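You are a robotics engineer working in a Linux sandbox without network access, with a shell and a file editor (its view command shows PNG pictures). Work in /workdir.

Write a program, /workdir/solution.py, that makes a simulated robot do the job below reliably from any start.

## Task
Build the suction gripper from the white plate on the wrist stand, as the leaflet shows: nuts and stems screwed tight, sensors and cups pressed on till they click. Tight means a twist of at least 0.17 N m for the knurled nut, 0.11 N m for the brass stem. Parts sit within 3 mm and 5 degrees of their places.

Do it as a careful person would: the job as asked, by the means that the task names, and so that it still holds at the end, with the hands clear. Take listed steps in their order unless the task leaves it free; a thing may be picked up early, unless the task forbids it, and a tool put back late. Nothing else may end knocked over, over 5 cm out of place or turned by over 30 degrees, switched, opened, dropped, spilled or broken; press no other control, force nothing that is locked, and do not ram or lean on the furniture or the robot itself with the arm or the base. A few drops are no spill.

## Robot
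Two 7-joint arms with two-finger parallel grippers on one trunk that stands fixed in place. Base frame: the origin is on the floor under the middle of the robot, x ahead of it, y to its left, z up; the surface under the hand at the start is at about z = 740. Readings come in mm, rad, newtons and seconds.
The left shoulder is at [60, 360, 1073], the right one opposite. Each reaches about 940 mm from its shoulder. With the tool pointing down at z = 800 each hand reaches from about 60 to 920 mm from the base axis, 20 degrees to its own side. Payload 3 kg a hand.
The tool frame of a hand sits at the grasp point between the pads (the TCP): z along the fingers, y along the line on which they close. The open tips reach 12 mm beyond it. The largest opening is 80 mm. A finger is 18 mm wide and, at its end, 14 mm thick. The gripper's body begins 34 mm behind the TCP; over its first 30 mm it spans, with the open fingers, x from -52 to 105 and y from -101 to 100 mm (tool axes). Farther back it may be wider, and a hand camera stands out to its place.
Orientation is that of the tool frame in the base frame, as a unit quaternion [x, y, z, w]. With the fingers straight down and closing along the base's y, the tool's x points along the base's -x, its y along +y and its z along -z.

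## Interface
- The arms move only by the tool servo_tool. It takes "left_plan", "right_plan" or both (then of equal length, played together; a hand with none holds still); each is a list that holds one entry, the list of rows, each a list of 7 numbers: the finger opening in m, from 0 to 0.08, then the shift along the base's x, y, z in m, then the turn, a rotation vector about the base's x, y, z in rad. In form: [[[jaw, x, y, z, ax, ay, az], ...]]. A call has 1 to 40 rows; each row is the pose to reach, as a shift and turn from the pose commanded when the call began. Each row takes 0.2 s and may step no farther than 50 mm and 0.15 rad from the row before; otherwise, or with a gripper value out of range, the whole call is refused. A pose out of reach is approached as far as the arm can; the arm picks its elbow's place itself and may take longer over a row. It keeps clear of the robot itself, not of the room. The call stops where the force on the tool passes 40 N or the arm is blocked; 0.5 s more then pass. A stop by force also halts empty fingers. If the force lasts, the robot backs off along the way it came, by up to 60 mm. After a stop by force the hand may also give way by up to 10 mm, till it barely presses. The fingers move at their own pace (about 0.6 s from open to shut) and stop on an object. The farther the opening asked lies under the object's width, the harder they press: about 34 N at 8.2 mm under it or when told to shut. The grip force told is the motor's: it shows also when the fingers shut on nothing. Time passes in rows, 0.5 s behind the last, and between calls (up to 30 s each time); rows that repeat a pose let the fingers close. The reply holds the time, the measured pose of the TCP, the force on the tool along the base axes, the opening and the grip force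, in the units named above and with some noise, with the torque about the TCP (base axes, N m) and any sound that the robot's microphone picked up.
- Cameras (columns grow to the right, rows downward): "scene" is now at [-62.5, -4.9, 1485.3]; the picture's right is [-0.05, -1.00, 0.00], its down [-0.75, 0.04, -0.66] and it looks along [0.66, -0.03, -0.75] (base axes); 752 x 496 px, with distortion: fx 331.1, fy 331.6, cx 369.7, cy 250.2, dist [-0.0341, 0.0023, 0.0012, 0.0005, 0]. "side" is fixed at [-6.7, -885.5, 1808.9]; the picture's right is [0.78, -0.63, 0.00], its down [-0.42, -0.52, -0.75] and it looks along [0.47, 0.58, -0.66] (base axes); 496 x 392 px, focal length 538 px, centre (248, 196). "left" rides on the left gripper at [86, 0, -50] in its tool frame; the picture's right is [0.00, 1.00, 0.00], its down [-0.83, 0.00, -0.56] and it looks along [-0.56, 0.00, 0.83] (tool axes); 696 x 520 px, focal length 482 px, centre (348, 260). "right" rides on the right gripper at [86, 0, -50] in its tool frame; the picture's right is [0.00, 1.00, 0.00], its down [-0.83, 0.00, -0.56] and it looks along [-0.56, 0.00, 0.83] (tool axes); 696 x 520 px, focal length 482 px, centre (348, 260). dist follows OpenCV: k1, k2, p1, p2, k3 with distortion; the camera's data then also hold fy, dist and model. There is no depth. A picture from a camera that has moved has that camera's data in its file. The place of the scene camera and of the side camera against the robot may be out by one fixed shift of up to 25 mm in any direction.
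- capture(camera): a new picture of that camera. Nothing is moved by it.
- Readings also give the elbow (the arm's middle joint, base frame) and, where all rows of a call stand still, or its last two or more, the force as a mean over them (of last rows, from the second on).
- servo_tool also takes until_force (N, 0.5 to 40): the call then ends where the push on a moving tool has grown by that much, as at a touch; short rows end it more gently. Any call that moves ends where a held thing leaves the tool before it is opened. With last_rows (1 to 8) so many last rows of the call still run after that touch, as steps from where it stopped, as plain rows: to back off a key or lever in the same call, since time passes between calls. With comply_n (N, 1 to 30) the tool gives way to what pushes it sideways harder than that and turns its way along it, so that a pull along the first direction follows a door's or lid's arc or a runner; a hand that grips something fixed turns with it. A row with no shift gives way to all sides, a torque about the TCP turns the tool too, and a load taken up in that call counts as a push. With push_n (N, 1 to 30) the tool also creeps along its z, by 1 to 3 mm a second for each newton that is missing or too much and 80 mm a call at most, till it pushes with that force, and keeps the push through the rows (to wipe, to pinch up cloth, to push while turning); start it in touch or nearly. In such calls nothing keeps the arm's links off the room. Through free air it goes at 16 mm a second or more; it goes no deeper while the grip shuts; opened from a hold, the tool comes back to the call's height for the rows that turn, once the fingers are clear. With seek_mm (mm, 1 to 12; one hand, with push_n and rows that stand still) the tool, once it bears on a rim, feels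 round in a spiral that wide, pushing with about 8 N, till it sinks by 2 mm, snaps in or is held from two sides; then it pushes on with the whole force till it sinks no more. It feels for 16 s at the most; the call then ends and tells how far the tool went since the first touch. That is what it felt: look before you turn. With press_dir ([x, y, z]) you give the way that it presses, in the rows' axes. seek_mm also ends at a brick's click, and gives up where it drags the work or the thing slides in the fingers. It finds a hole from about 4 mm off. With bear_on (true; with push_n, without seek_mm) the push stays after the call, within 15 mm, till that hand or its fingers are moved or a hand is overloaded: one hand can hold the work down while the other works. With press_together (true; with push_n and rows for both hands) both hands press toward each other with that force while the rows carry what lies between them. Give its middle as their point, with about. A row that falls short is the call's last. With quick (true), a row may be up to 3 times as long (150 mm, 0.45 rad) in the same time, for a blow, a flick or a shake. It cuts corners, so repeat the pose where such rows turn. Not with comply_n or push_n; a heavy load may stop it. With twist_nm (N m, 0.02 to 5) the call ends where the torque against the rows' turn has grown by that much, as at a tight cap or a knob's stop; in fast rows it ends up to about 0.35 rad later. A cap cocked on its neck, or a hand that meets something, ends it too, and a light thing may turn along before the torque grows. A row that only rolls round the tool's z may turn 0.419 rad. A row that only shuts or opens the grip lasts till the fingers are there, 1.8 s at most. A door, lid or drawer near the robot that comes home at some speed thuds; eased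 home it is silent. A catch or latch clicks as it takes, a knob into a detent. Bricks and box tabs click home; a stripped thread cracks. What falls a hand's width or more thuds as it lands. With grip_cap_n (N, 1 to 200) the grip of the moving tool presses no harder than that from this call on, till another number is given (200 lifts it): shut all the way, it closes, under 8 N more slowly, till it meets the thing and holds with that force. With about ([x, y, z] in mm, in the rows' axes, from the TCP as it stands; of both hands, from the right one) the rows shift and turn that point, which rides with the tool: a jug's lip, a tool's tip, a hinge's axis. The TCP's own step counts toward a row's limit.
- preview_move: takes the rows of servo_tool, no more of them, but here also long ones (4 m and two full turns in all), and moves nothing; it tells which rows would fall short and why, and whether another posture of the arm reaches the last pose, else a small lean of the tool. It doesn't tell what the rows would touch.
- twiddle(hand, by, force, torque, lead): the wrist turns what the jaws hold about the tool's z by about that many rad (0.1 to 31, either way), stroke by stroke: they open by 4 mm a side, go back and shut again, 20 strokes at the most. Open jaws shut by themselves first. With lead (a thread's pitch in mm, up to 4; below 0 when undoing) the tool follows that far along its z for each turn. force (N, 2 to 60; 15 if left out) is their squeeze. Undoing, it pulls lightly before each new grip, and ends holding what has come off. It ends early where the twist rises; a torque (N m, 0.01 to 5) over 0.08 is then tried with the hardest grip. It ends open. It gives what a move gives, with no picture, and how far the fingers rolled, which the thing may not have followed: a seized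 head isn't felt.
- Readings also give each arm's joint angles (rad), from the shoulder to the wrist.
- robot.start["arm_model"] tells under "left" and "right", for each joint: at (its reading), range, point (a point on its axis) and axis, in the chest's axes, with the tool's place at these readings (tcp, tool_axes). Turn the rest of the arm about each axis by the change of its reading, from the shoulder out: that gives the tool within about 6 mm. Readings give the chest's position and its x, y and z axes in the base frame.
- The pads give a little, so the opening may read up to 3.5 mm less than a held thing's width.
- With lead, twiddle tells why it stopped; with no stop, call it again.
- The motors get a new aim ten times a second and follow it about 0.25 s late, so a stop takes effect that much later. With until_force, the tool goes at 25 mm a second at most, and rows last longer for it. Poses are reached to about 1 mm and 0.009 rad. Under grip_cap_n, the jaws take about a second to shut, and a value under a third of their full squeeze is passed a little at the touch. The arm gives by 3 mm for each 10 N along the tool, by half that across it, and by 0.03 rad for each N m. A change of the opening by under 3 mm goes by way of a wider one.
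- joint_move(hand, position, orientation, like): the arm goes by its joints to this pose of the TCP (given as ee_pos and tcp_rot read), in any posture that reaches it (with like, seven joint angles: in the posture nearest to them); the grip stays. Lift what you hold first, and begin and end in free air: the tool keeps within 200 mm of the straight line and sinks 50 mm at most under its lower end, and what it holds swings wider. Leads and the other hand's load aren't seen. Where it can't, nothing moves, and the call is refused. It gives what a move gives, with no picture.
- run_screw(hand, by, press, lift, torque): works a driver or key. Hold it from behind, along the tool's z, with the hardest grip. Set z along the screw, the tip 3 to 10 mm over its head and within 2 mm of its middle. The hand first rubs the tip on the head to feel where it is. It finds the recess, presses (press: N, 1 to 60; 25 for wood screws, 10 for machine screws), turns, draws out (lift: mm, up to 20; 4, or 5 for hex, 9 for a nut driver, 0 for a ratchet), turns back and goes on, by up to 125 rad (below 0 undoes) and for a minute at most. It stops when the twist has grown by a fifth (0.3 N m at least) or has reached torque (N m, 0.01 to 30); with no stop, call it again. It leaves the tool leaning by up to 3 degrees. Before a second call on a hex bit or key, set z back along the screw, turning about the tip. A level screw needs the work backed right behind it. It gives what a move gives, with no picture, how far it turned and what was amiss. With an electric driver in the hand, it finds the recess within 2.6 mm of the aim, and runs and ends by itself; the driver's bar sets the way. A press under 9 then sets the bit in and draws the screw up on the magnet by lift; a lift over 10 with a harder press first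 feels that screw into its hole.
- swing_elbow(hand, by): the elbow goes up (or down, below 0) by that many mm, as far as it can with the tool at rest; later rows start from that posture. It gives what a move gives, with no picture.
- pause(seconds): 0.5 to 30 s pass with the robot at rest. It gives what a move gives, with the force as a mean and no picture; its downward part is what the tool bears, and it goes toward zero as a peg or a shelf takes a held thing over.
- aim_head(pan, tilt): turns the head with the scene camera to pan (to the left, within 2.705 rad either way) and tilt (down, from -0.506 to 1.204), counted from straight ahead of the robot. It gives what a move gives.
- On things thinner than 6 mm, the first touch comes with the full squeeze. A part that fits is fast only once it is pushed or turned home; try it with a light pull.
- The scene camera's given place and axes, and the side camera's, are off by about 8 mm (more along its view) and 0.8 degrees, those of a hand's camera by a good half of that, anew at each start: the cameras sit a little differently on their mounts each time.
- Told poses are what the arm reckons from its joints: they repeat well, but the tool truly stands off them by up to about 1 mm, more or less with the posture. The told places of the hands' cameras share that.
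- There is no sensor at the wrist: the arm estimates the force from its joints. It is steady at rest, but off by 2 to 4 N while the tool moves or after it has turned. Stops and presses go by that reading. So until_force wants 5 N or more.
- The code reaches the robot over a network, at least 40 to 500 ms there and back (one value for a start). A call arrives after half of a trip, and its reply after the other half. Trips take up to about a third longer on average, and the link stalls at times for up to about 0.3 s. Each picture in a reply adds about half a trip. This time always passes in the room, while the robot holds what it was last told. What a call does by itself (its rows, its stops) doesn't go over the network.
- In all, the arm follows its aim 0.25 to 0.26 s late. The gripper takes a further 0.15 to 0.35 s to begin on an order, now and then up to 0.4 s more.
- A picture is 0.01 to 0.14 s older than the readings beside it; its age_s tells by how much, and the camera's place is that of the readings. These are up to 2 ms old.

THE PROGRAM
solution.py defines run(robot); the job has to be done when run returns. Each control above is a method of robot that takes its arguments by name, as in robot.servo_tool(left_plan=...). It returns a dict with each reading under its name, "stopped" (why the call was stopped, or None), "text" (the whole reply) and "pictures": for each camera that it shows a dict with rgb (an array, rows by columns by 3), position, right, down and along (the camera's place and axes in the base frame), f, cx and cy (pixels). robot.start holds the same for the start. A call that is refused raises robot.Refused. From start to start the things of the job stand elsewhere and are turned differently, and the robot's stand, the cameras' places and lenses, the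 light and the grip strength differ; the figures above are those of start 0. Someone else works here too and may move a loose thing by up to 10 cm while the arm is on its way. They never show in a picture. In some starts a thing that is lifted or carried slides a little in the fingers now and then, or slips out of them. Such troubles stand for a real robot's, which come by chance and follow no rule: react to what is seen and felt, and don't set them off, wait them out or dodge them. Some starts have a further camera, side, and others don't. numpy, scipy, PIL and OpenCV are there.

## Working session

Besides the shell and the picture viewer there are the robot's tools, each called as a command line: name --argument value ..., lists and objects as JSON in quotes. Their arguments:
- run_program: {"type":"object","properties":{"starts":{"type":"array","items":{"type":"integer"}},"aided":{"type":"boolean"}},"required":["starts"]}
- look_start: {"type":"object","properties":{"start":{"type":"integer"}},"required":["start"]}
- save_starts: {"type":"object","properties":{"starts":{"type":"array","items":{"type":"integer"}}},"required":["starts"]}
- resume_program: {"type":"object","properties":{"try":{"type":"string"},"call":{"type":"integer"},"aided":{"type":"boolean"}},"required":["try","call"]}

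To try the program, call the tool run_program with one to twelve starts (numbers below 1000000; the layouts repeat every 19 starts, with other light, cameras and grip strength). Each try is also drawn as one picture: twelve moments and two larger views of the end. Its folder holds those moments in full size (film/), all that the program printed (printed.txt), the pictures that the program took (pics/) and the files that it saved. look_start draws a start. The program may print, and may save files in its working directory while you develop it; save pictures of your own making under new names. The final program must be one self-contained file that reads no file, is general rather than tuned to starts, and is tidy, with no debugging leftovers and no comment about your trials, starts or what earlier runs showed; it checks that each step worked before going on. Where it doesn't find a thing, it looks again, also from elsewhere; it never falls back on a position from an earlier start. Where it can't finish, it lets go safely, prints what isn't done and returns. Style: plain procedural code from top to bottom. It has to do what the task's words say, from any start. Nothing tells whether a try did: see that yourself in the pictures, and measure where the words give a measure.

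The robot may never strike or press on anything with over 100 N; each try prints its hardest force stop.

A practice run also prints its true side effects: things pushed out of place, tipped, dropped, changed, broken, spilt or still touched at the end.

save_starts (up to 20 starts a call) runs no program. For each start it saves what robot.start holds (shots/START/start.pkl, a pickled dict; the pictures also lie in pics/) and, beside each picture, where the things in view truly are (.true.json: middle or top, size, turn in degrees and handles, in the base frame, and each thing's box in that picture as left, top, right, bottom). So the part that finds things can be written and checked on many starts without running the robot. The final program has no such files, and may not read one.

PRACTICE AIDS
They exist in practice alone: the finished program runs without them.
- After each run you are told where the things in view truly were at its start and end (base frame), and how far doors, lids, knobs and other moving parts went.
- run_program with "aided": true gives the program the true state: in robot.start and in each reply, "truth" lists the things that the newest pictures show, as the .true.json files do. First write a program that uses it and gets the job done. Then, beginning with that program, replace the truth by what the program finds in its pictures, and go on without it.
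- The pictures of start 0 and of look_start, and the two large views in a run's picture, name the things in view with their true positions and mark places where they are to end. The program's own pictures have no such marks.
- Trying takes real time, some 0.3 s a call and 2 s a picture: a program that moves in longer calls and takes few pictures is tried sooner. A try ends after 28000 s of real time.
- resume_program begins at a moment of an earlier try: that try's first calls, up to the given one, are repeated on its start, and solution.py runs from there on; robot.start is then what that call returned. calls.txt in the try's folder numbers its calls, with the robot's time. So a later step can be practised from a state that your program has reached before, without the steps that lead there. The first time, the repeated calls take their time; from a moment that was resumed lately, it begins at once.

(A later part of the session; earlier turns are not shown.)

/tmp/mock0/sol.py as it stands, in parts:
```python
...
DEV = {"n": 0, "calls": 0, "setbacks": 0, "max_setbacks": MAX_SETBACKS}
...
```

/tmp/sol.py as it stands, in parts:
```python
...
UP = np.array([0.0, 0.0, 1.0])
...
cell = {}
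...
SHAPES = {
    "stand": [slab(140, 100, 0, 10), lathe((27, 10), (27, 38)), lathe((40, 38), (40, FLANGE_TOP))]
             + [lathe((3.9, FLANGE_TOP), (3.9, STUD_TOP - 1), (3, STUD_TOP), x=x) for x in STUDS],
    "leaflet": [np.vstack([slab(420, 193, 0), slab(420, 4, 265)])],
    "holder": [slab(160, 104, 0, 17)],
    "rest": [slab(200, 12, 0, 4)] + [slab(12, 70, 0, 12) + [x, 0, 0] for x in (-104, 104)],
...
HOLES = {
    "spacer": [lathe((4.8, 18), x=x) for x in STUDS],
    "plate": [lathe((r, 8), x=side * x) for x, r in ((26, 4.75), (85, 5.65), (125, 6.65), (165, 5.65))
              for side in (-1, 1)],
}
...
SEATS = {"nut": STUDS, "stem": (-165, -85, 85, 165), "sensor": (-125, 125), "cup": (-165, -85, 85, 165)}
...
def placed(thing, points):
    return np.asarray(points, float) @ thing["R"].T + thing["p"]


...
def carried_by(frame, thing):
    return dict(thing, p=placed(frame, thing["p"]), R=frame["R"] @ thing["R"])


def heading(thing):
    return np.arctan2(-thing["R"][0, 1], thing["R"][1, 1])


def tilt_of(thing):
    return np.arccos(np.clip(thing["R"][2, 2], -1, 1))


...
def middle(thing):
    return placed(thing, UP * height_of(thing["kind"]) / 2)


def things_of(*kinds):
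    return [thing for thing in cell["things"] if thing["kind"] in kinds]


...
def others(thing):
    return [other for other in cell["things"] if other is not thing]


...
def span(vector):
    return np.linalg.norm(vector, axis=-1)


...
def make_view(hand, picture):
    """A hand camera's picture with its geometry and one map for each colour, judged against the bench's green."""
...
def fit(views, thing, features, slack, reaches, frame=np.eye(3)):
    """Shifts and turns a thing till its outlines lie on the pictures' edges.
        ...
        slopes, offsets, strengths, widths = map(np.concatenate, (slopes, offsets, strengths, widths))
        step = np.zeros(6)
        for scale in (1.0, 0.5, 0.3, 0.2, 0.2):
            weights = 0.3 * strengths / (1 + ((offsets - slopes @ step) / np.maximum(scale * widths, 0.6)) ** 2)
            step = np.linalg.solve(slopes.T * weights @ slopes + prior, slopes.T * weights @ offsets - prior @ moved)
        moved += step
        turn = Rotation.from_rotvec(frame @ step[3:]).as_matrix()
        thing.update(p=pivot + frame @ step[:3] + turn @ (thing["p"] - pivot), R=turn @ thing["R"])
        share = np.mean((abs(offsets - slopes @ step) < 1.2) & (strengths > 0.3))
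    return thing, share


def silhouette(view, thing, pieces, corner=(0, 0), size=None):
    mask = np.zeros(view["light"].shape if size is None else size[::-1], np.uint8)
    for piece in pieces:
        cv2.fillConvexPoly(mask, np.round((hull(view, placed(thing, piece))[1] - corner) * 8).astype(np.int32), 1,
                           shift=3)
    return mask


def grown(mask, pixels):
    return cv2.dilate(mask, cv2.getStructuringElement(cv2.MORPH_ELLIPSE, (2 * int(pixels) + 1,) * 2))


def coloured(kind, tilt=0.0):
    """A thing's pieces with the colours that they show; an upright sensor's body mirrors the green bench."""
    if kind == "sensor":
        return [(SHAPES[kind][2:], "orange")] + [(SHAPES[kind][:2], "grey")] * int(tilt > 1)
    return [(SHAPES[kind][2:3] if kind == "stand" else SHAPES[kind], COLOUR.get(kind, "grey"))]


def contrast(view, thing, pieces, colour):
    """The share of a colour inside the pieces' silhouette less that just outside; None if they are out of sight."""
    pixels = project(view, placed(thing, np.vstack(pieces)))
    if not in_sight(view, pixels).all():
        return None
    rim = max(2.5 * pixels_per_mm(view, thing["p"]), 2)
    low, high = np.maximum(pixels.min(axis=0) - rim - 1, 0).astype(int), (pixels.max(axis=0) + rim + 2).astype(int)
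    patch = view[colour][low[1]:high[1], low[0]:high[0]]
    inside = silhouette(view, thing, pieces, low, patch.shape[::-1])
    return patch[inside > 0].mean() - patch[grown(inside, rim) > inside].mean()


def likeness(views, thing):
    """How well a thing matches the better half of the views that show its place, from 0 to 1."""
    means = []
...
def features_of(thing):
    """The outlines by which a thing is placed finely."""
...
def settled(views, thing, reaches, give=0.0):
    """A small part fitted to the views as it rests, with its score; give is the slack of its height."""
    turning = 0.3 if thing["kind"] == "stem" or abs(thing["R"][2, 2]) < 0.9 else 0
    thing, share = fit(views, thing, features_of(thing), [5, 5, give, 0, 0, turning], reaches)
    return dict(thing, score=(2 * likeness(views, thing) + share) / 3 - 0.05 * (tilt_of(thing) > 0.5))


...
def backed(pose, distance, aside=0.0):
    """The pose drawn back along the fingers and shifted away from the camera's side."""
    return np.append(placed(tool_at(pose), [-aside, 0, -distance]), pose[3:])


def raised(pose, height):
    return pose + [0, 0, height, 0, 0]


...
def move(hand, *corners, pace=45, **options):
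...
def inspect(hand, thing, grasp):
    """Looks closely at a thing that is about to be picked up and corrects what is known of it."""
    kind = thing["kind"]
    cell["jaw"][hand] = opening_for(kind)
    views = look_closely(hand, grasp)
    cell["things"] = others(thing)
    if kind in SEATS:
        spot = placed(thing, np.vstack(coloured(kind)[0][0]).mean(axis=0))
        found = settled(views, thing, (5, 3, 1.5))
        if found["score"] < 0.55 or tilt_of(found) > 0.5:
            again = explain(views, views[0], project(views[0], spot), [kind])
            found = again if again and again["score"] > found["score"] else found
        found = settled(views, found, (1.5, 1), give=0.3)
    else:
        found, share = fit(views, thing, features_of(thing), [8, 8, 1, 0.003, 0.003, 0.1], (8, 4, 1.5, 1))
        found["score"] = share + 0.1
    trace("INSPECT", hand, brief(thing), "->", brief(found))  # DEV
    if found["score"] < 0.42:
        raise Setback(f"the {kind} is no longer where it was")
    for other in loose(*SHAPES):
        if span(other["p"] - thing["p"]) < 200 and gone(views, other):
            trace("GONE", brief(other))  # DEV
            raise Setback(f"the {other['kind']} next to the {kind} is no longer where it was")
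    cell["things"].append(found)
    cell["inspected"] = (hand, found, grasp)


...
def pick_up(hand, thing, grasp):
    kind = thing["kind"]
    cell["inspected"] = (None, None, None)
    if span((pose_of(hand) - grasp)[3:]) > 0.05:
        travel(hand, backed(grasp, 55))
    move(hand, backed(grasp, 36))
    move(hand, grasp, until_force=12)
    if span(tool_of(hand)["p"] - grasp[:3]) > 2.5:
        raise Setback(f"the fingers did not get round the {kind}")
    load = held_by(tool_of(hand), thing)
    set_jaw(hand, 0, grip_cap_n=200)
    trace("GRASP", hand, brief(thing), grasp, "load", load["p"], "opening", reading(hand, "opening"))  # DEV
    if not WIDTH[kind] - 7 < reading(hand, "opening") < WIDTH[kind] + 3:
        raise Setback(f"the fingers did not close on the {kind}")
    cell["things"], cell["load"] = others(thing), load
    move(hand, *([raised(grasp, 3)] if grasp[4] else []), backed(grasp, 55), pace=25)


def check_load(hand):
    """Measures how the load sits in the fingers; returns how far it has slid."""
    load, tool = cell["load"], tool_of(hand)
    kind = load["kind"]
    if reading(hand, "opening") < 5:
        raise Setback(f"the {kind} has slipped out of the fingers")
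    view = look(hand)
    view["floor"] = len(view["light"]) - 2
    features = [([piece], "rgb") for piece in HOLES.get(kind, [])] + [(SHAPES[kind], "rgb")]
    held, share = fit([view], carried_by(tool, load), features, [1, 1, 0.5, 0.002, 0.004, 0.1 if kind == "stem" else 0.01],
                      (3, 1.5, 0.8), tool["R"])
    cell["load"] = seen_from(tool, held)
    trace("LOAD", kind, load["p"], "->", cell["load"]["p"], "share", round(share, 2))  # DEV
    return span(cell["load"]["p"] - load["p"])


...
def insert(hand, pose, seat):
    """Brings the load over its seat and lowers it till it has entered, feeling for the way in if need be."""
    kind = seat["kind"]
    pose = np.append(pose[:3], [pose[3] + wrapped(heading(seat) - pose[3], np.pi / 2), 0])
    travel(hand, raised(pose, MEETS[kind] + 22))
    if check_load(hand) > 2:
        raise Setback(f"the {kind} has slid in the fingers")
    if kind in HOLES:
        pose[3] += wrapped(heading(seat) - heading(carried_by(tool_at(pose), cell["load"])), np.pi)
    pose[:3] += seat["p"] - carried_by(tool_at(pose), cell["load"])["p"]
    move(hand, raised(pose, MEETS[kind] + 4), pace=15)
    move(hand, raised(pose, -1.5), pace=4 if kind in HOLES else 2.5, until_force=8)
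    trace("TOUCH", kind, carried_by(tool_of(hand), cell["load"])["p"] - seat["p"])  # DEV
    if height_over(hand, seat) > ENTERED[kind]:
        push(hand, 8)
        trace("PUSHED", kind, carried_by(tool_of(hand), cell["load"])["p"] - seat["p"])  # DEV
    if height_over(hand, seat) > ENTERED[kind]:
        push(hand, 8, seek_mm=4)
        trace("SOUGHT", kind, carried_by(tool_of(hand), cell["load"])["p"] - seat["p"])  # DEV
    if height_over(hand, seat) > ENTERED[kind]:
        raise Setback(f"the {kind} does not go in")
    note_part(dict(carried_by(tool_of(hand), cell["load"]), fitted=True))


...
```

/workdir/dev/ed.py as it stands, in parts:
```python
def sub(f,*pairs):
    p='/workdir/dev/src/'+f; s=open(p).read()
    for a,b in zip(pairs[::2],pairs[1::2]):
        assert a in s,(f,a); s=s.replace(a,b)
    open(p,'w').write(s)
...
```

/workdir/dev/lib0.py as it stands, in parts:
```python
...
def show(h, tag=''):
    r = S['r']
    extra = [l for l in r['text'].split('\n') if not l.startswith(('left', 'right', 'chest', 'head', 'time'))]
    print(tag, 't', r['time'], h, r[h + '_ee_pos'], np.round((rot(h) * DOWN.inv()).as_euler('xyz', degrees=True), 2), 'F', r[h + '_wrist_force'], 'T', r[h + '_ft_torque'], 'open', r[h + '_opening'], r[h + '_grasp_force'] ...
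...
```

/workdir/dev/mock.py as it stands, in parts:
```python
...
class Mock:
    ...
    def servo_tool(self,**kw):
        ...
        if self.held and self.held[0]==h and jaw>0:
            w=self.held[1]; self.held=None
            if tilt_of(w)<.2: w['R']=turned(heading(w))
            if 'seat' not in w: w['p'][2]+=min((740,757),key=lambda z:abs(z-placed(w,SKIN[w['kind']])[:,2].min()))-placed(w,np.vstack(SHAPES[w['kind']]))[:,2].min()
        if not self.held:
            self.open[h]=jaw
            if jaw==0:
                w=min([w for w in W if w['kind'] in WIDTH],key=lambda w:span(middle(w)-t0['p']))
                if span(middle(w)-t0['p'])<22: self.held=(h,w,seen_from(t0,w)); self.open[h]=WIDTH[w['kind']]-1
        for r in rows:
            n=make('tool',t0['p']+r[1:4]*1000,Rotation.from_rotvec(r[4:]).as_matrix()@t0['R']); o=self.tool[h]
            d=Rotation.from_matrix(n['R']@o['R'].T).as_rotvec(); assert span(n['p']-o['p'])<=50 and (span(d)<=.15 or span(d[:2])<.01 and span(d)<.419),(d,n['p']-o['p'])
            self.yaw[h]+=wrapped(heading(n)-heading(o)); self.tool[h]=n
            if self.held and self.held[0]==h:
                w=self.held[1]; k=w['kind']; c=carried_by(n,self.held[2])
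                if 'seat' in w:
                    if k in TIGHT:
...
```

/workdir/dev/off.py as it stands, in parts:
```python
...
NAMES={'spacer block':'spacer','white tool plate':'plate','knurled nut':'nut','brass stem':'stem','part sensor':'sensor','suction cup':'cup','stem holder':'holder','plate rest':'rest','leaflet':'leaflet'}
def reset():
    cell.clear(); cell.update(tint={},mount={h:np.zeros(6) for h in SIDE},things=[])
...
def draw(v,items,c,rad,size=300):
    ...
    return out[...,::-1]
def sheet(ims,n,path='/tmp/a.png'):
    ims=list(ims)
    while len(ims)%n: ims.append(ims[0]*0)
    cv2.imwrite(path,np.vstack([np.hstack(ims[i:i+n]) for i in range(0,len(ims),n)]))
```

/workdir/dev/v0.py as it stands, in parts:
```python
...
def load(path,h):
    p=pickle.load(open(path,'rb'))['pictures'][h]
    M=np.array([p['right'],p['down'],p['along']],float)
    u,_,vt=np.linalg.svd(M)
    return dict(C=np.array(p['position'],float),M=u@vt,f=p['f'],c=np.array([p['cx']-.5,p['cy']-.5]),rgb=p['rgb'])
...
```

```bash
cd /workdir/dev; cat >> off.py <<'EOF'
def lv(run,n):
    """load view n of a dev run; sets cell to the state at that picture"""
    r=pickle.load(open(f'/workdir/runs/{run}/v{n:03d}.pkl','rb')); p=dict(r['picture'],rgb=cv2.imdecode(r['png'],1)[...,::-1])
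    cell.update(r['cell']); v=make_view(r['hand'],p); v['raw']=p['rgb']; v['truth']=r['truth'] or []; v['tool']=r['tool']; return v
def brief(t):
    return f"{t['kind']}({t['p'][0]:.1f},{t['p'][1]:.1f},{t['p'][2]:.1f} y{np.degrees(heading(t)):.1f} t{np.degrees(tilt_of(t)):.0f} s{t.get('score', 0):.2f})" if t else None
def trace(*a): print(*a)
EOF
cat > show.py <<'EOF'
"""python show.py run:n run:n ... -> /tmp/a.png"""
import sys,pickle,cv2,numpy as np
ims=[];run=None
for a in sys.argv[1:]:
    if ':' in a: run,a=a.split(':')
    r=pickle.load(open(f'/workdir/runs/{run}/v{int(a):03d}.pkl','rb')); im=cv2.imdecode(r['png'],1); im=(255*(im/255.)**.75).astype(np.uint8)
    cv2.putText(im,f'{run}:{a}',(5,20),0,.6,(0,255,255),2); ims.append(im)
n=1 if len(ims)==1 else 2 if len(ims)<=4 else 3
while len(ims)%n: ims.append(ims[0]*0)
o=np.vstack([np.hstack(ims[i:i+n]) for i in range(0,len(ims),n)])
if o.shape[1]>1500: o=cv2.resize(o,None,fx=1500/o.shape[1],fy=1500/o.shape[1],interpolation=cv2.INTER_AREA)
cv2.imwrite('/tmp/a.png',o)
EOF
python show.py 011_start0:40 41 011_start4:21 22 011_start13:51 26
```

```text
(no output)
```

View /tmp/a.png

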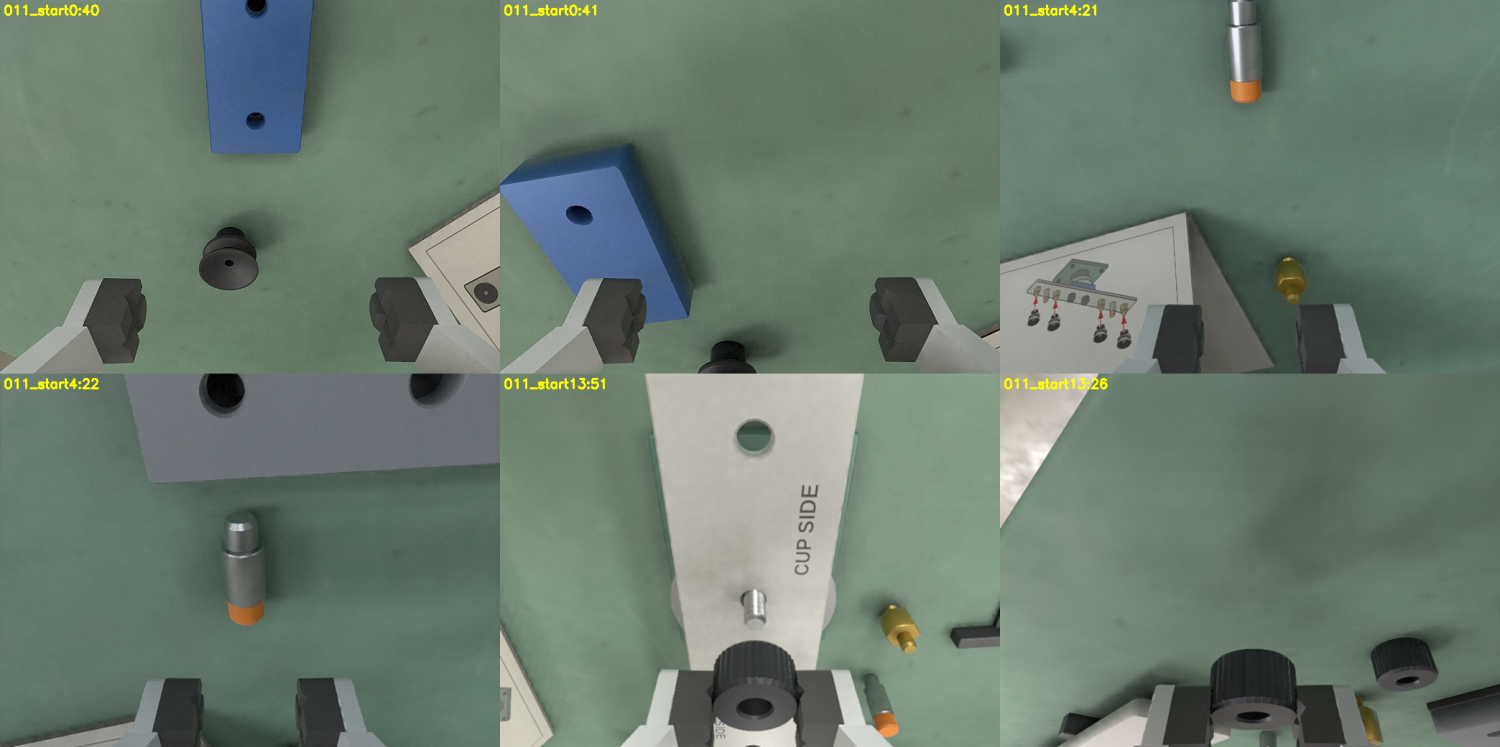

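```bash
cd /workdir/dev; cat > t10.py <<'EOF'
exec(open('off.py').read())
ims=[]
for run,n in (('011_start13',51),('011_start13',26),('011_start9',23),('011_start0',23),('011_start0',29),('011_start0',32)):
    reset(); v=lv(run,n); v['floor']=518; load=cell['load']; tool=v['tool']; kind=load['kind']
    features = [([piece], "rgb") for piece in HOLES.get(kind, [])] + [(SHAPES[kind], "rgb")]
    t=carried_by(tool, load)
    held, share = fit([v], t, features, [1, 1, 0.5, 0.002, 0.004, 0.1 if kind == "stem" else 0.01],(3, 1.5, 0.8), tool["R"])
    tr=[x for x in v['truth'] if NAMES.get(x['name'])==kind and span(np.subtract(x['centre'],middle(t)))<15]
    print(run,n,kind,middle(t),middle(held),[(x['centre'],x['tilt']) for x in tr])
    ims+=[draw(v,[(t,SHAPES[kind])],middle(t),25,370),draw(v,[(held,SHAPES[kind])],middle(t),25,370)]
sheet(ims,4)
EOF
python t10.py
```

```text
011_start13 51 nut [710.4  -77.27 857.2 ] [710.6  -77.92 854.79] [([710.0, -78.0, 855.0], 0)]
011_start13 26 nut [490.25 180.77 776.22] [489.65 180.99 774.19] [([490.0, 181.0, 774.0], 0)]
011_start9 23 nut [435.9  252.36 776.81] [436.3  252.09 776.72] [([436.0, 252.0, 778.0], 0)]
011_start0 23 stem [507.31 162.08 787.04] [508.12 162.23 786.86] [([507.0, 162.0, 788.0], 0)]
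011_start0 29 cup [ 435.36 -252.17  785.37] [ 435.51 -251.78  785.27] [([435.0, -252.0, 785.0], 0)]
011_start0 32 sensor [435.88 -36.31 793.09] [435.63 -35.63 792.93] [([435.0, -37.0, 793.0], 0)]
```

View /tmp/a.png

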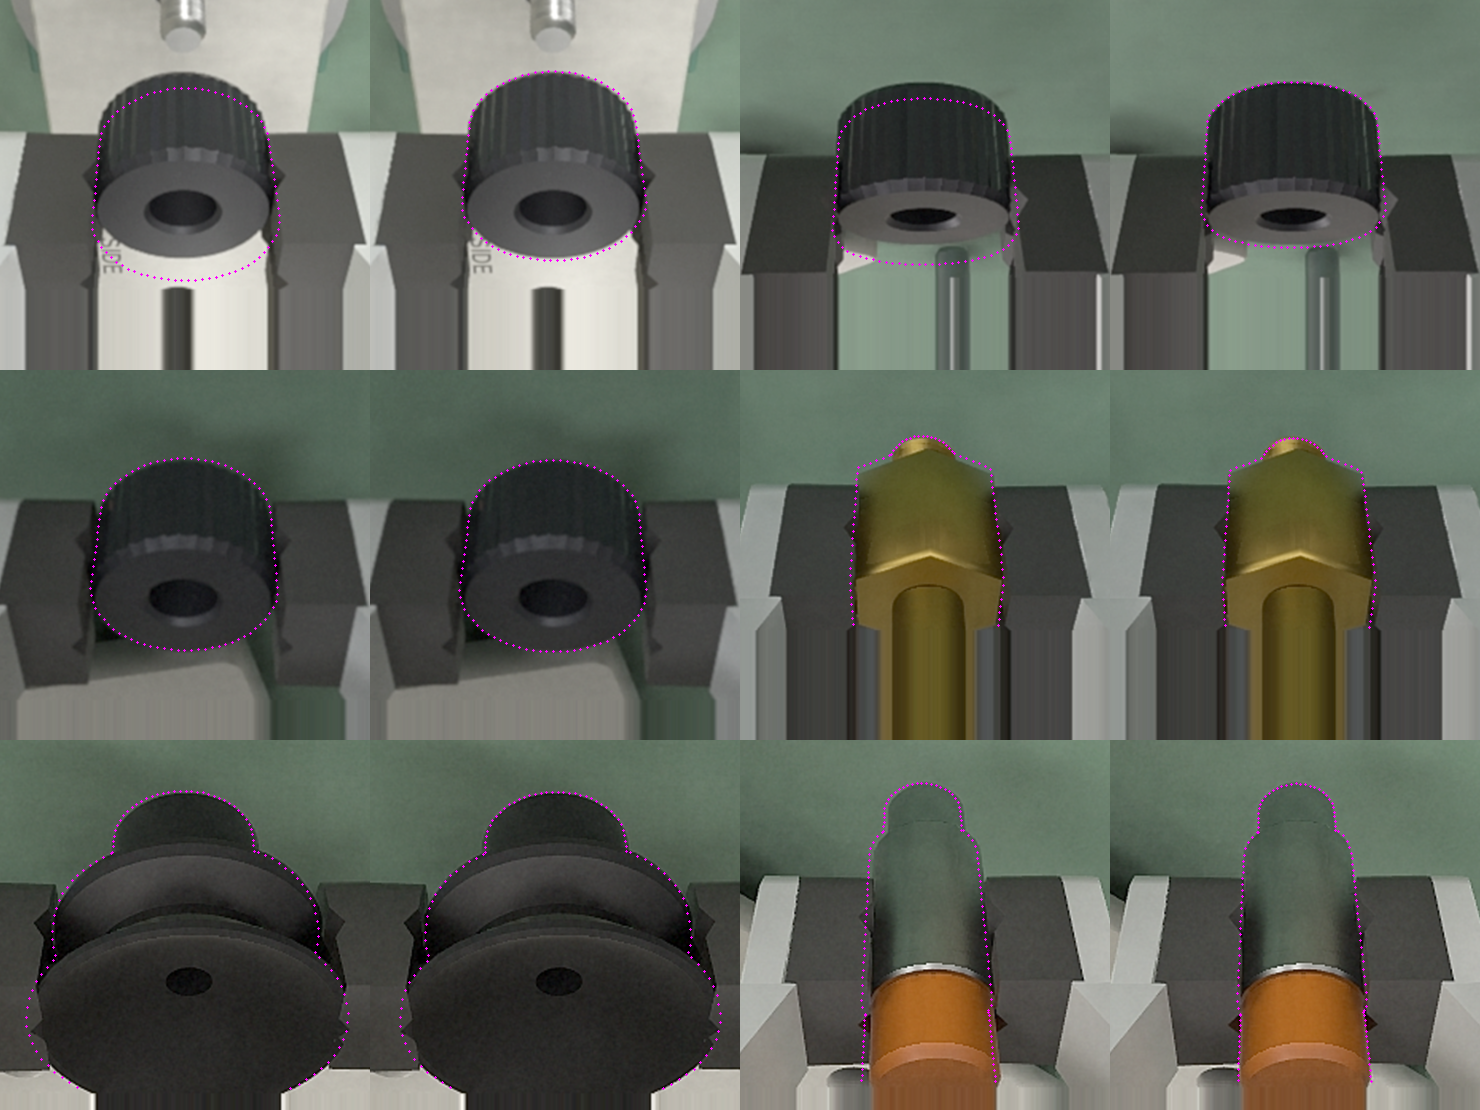

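```bash
cd /workdir/dev; cat > t11.py <<'EOF'
exec(open('off.py').read())
reset(); V=[lv('011_start4',n) for n in (21,22)]
thing=[t for t in things_of('sensor') if tilt_of(t)>1][0]; cell['things']=others(thing)
print(brief(thing),[t for t in V[1]['truth'] if 'sensor' in t['name']])
found = settled(V, thing, (5, 3, 1.5)); print(brief(found),middle(found))
for v in V:
    print([contrast(v,found,p,c) for p,c in coloured('sensor',1.5)], [fit([v],found,[f],[0]*6,(1.5,))[1] for f in features_of(found)])
f2,sh=fit(V,thing,[features_of(thing)[0],features_of(thing)[2]],[5,5,0,0,0,.3],(5,3,1.5)); print(brief(f2),middle(f2),sh)
ims=[draw(v,[(t,SHAPES['sensor'])],middle(t),35,370) for t in (found,f2) for v in V]
for v in V:
  for c in ('grey','orange'):
    w=dict(v,raw=np.dstack([v[c]*255]*3)); ims.append(draw(w,[],middle(found),35,370))
sheet(ims,4)
EOF
python t11.py
```

```text
sensor(704.2,248.5,748.0 y-15.0 t90 s0.51) [{'name': 'part sensor', 'centre': [724.0, 242.0, 748.0], 'size': [16.0, 16.0, 45.0], 'yaw': -103.0, 'tilt': 90, 'foot_top_z': [737.0, 759.0]}, {'name': 'part sensor', 'centre': [443.0, 208.0, 762.0], 'size': [16.0, 16.0, 45.0], 'yaw': 142.0, 'tilt': 0, 'foot_top_z': [740.0, 785.0]}]
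sensor(701.8,246.6,748.0 y-14.4 t90 s0.40) [723.56 240.96 748.  ]
[np.float32(0.5961631), None] [np.float64(0.34), np.float64(0.1724137931034483), np.float64(0.2830188679245283)]
[np.float32(0.38604772), np.float32(0.58829546)] [np.float64(0.27419354838709675), np.float64(0.23636363636363636), np.float64(0.3384615384615385)]
sensor(701.7,247.2,748.0 y-15.4 t90 s0.51) [723.35 241.26 748.  ] 0.32664756446991405
```

View /tmp/a.png

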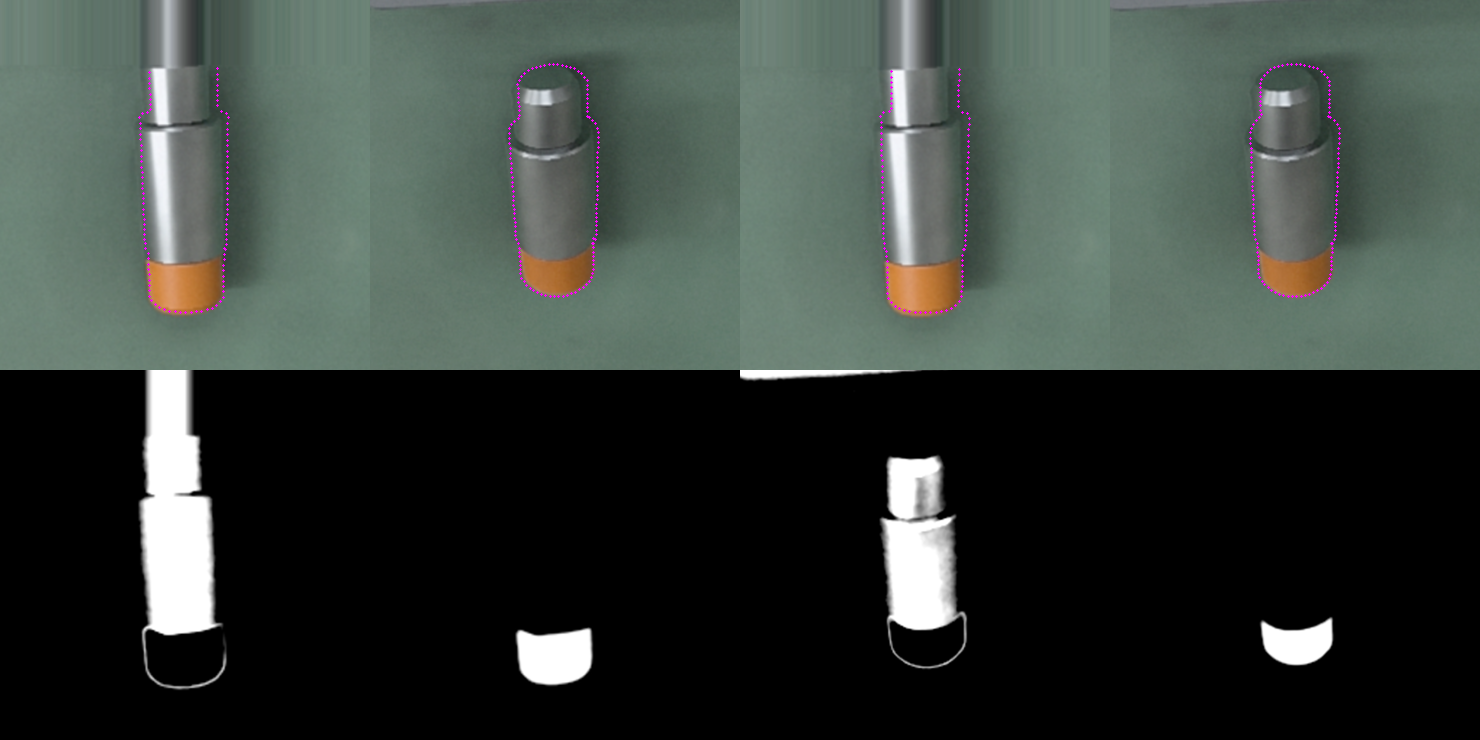

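```bash
cd /workdir/dev; cat ed.py allmock.sh; python - <<'EOF'
from ed import *
sub('2_pictures','''    if kind == "sensor":
        return [(SHAPES[kind][2:], "orange")] + [(SHAPES[kind][:2], "grey")] * int(tilt > 1)
''','''    if kind == "sensor":
        return [(SHAPES[kind][2:], "orange")] + [([piece * [0.85, 0.85, 1] for piece in SHAPES[kind][:2]], "grey")] * int(tilt > 1)
''','''    inside = silhouette(view, thing, pieces, low, patch.shape[::-1])
    return patch[inside > 0].mean() - patch[grown(inside, rim) > inside].mean()
''','''    inside = silhouette(view, thing, pieces, low, patch.shape[::-1])
    around = grown(inside, rim) > inside
    if colour == "orange" and (view["eye"] - placed(thing, 34 * UP)) @ thing["R"][:, 2] < 0:
        inside &= 1 - silhouette(view, thing, SHAPES["sensor"][:2], low, patch.shape[::-1])
    return patch[inside > 0].mean() - patch[around].mean() if inside.any() else None
''','''        share = np.mean((abs(offsets - slopes @ step) < 1.2) & (strengths > 0.3))''',
'''        share = np.mean((abs(offsets - slopes @ step) < np.maximum(1.2, 0.45 * widths / max(reach, 1))) & (strengths > 0.3))''')
sub('5_stock','''        found = settled(views, found, (1.5, 1), give=0.3)
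    else:
        found, share = fit(views, thing, features_of(thing), [8, 8, 1, 0.003, 0.003, 0.1], (8, 4, 1.5, 1))
        found["score"] = share + 0.1
    trace("INSPECT", hand, brief(thing), "->", brief(found))  # DEV
    if found["score"] < 0.42:
''','''        found = settled(views, found, (1.5, 1), give=0.3)
    else:
        found = fit(views, thing, features_of(thing), [8, 8, 1, 0.003, 0.003, 0.1], (8, 4, 1.5, 1))[0]
    latest, share = fit(views[-1:], found, features_of(found), [5, 5, 0, 0, 0, 0], (4, 2, 1))
    trace("INSPECT", hand, brief(thing), "->", brief(found), "last view", round(share, 2), latest["p"] - found["p"])  # DEV
    if share < 0.22 or span(latest["p"] - found["p"]) > 2.5 or kind in SEATS and found["score"] < 0.35:
''')
sub('6_handling','''[1, 1, 0.5, 0.002, 0.004, 0.1 if kind == "stem" else 0.01],
                      (3, 1.5, 0.8), tool["R"])''','''[0.3, 1, 3, 0.002, 0.004, 0.1 if kind == "stem" else 0.01],
                      (5, 3, 1.5, 0.8), tool["R"])''',
'''    return span(cell["load"]["p"] - load["p"])
''','''    return span((cell["load"]["p"] - load["p"]) * [1, 1, 0.4]) < 2.5 and share > 0.35
''','returns how far it has slid','returns whether it is still about as it was picked up',
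'''    move(hand, *([raised(grasp, 3)] if grasp[4] else []), backed(grasp, 55), pace=25)
''','''    move(hand, *([raised(grasp, 3)] if grasp[4] else []), backed(grasp, 55), pace=25)
''')
sub('7_fitting','if check_load(hand) > 2:','if not check_load(hand):')
EOF
python t11.py | head -4
sed -i "s|self.held=(h,w,seen_from(t0,w))|self.held=(h,w,held_by(t0,w))|" mock.py; time bash allmock.sh 1 2 3 5 6 8 11 12
```

```text
def sub(f,*pairs):
    p='/workdir/dev/src/'+f; s=open(p).read()
    for a,b in zip(pairs[::2],pairs[1::2]):
        assert a in s,(f,a); s=s.replace(a,b)
    open(p,'w').write(s)
def swap(f,a,b,new):
    p='/workdir/dev/src/'+f; s=open(p).read(); i=s.index(a); j=s.index(b,i) if b else len(s); open(p,'w').write(s[:i]+new+s[j:])
cd /workdir/dev; rm -f /tmp/m*.out; echo ${@:-$(seq 0 18)} | tr ' ' '\n' | xargs -P2 -I{} sh -c 'timeout 300 python mock.py {} > /tmp/m{}.out 2>&1'; for f in $(ls -v /tmp/m*.out); do tail -4 $f | tr '\n' ' '; echo; done
sensor(704.2,248.5,748.0 y-15.0 t90 s0.51) [{'name': 'part sensor', 'centre': [724.0, 242.0, 748.0], 'size': [16.0, 16.0, 45.0], 'yaw': -103.0, 'tilt': 90, 'foot_top_z': [737.0, 759.0]}, {'name': 'part sensor', 'centre': [443.0, 208.0, 762.0], 'size': [16.0, 16.0, 45.0], 'yaw': 142.0, 'tilt': 0, 'foot_top_z': [740.0, 785.0]}]
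sensor(701.8,246.6,748.0 y-14.4 t90 s0.40) [723.56 240.96 748.  ]
[np.float32(0.5961631), None] [np.float64(0.34), np.float64(0.1724137931034483), np.float64(0.2830188679245283)]
[np.float32(0.38604772), np.float32(0.58829546)] [np.float64(0.27419354838709675), np.float64(0.23636363636363636), np.float64(0.3384615384615385)]
The suction gripper is built. time 968.3999999999988 calls 660 pictures 130 setbacks 0 1 worst gap 3.8 puts 4 cpu 41 
The suction gripper is built. time 948.5999999999977 calls 669 pictures 133 setbacks 0 2 worst gap 3.8 puts 5 cpu 47 
The suction gripper is built. time 972.5999999999983 calls 693 pictures 136 setbacks 0 3 worst gap 3.8 puts 6 cpu 51 
The suction gripper is built. time 965.7999999999981 calls 675 pictures 133 setbacks 0 5 worst gap 3.8 puts 5 cpu 48 
The suction gripper is built. time 992.3999999999985 calls 711 pictures 139 setbacks 0 6 worst gap 3.8 puts 7 cpu 57 

The suction gripper is built. time 935.399999999998 calls 667 pictures 133 setbacks 0 11 worst gap 3.8 puts 5 cpu 53 
Setback with the stem: no stem can be picked up 12 worst gap 4.0 puts 6 cpu 66 Traceback (most recent call last):
  File "<stdin>", line 2, in <module>
  File "/workdir/dev/ed.py", line 2, in sub
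    p='/workdir/dev/src/'+f; s=open(p).read()
                               ~~~~^^^
FileNotFoundError: [Errno 2] No such file or directory: '/workdir/dev/src/2_pictures'

real	6m37.163s
user	10m54.117s
sys	0m4.340s
```

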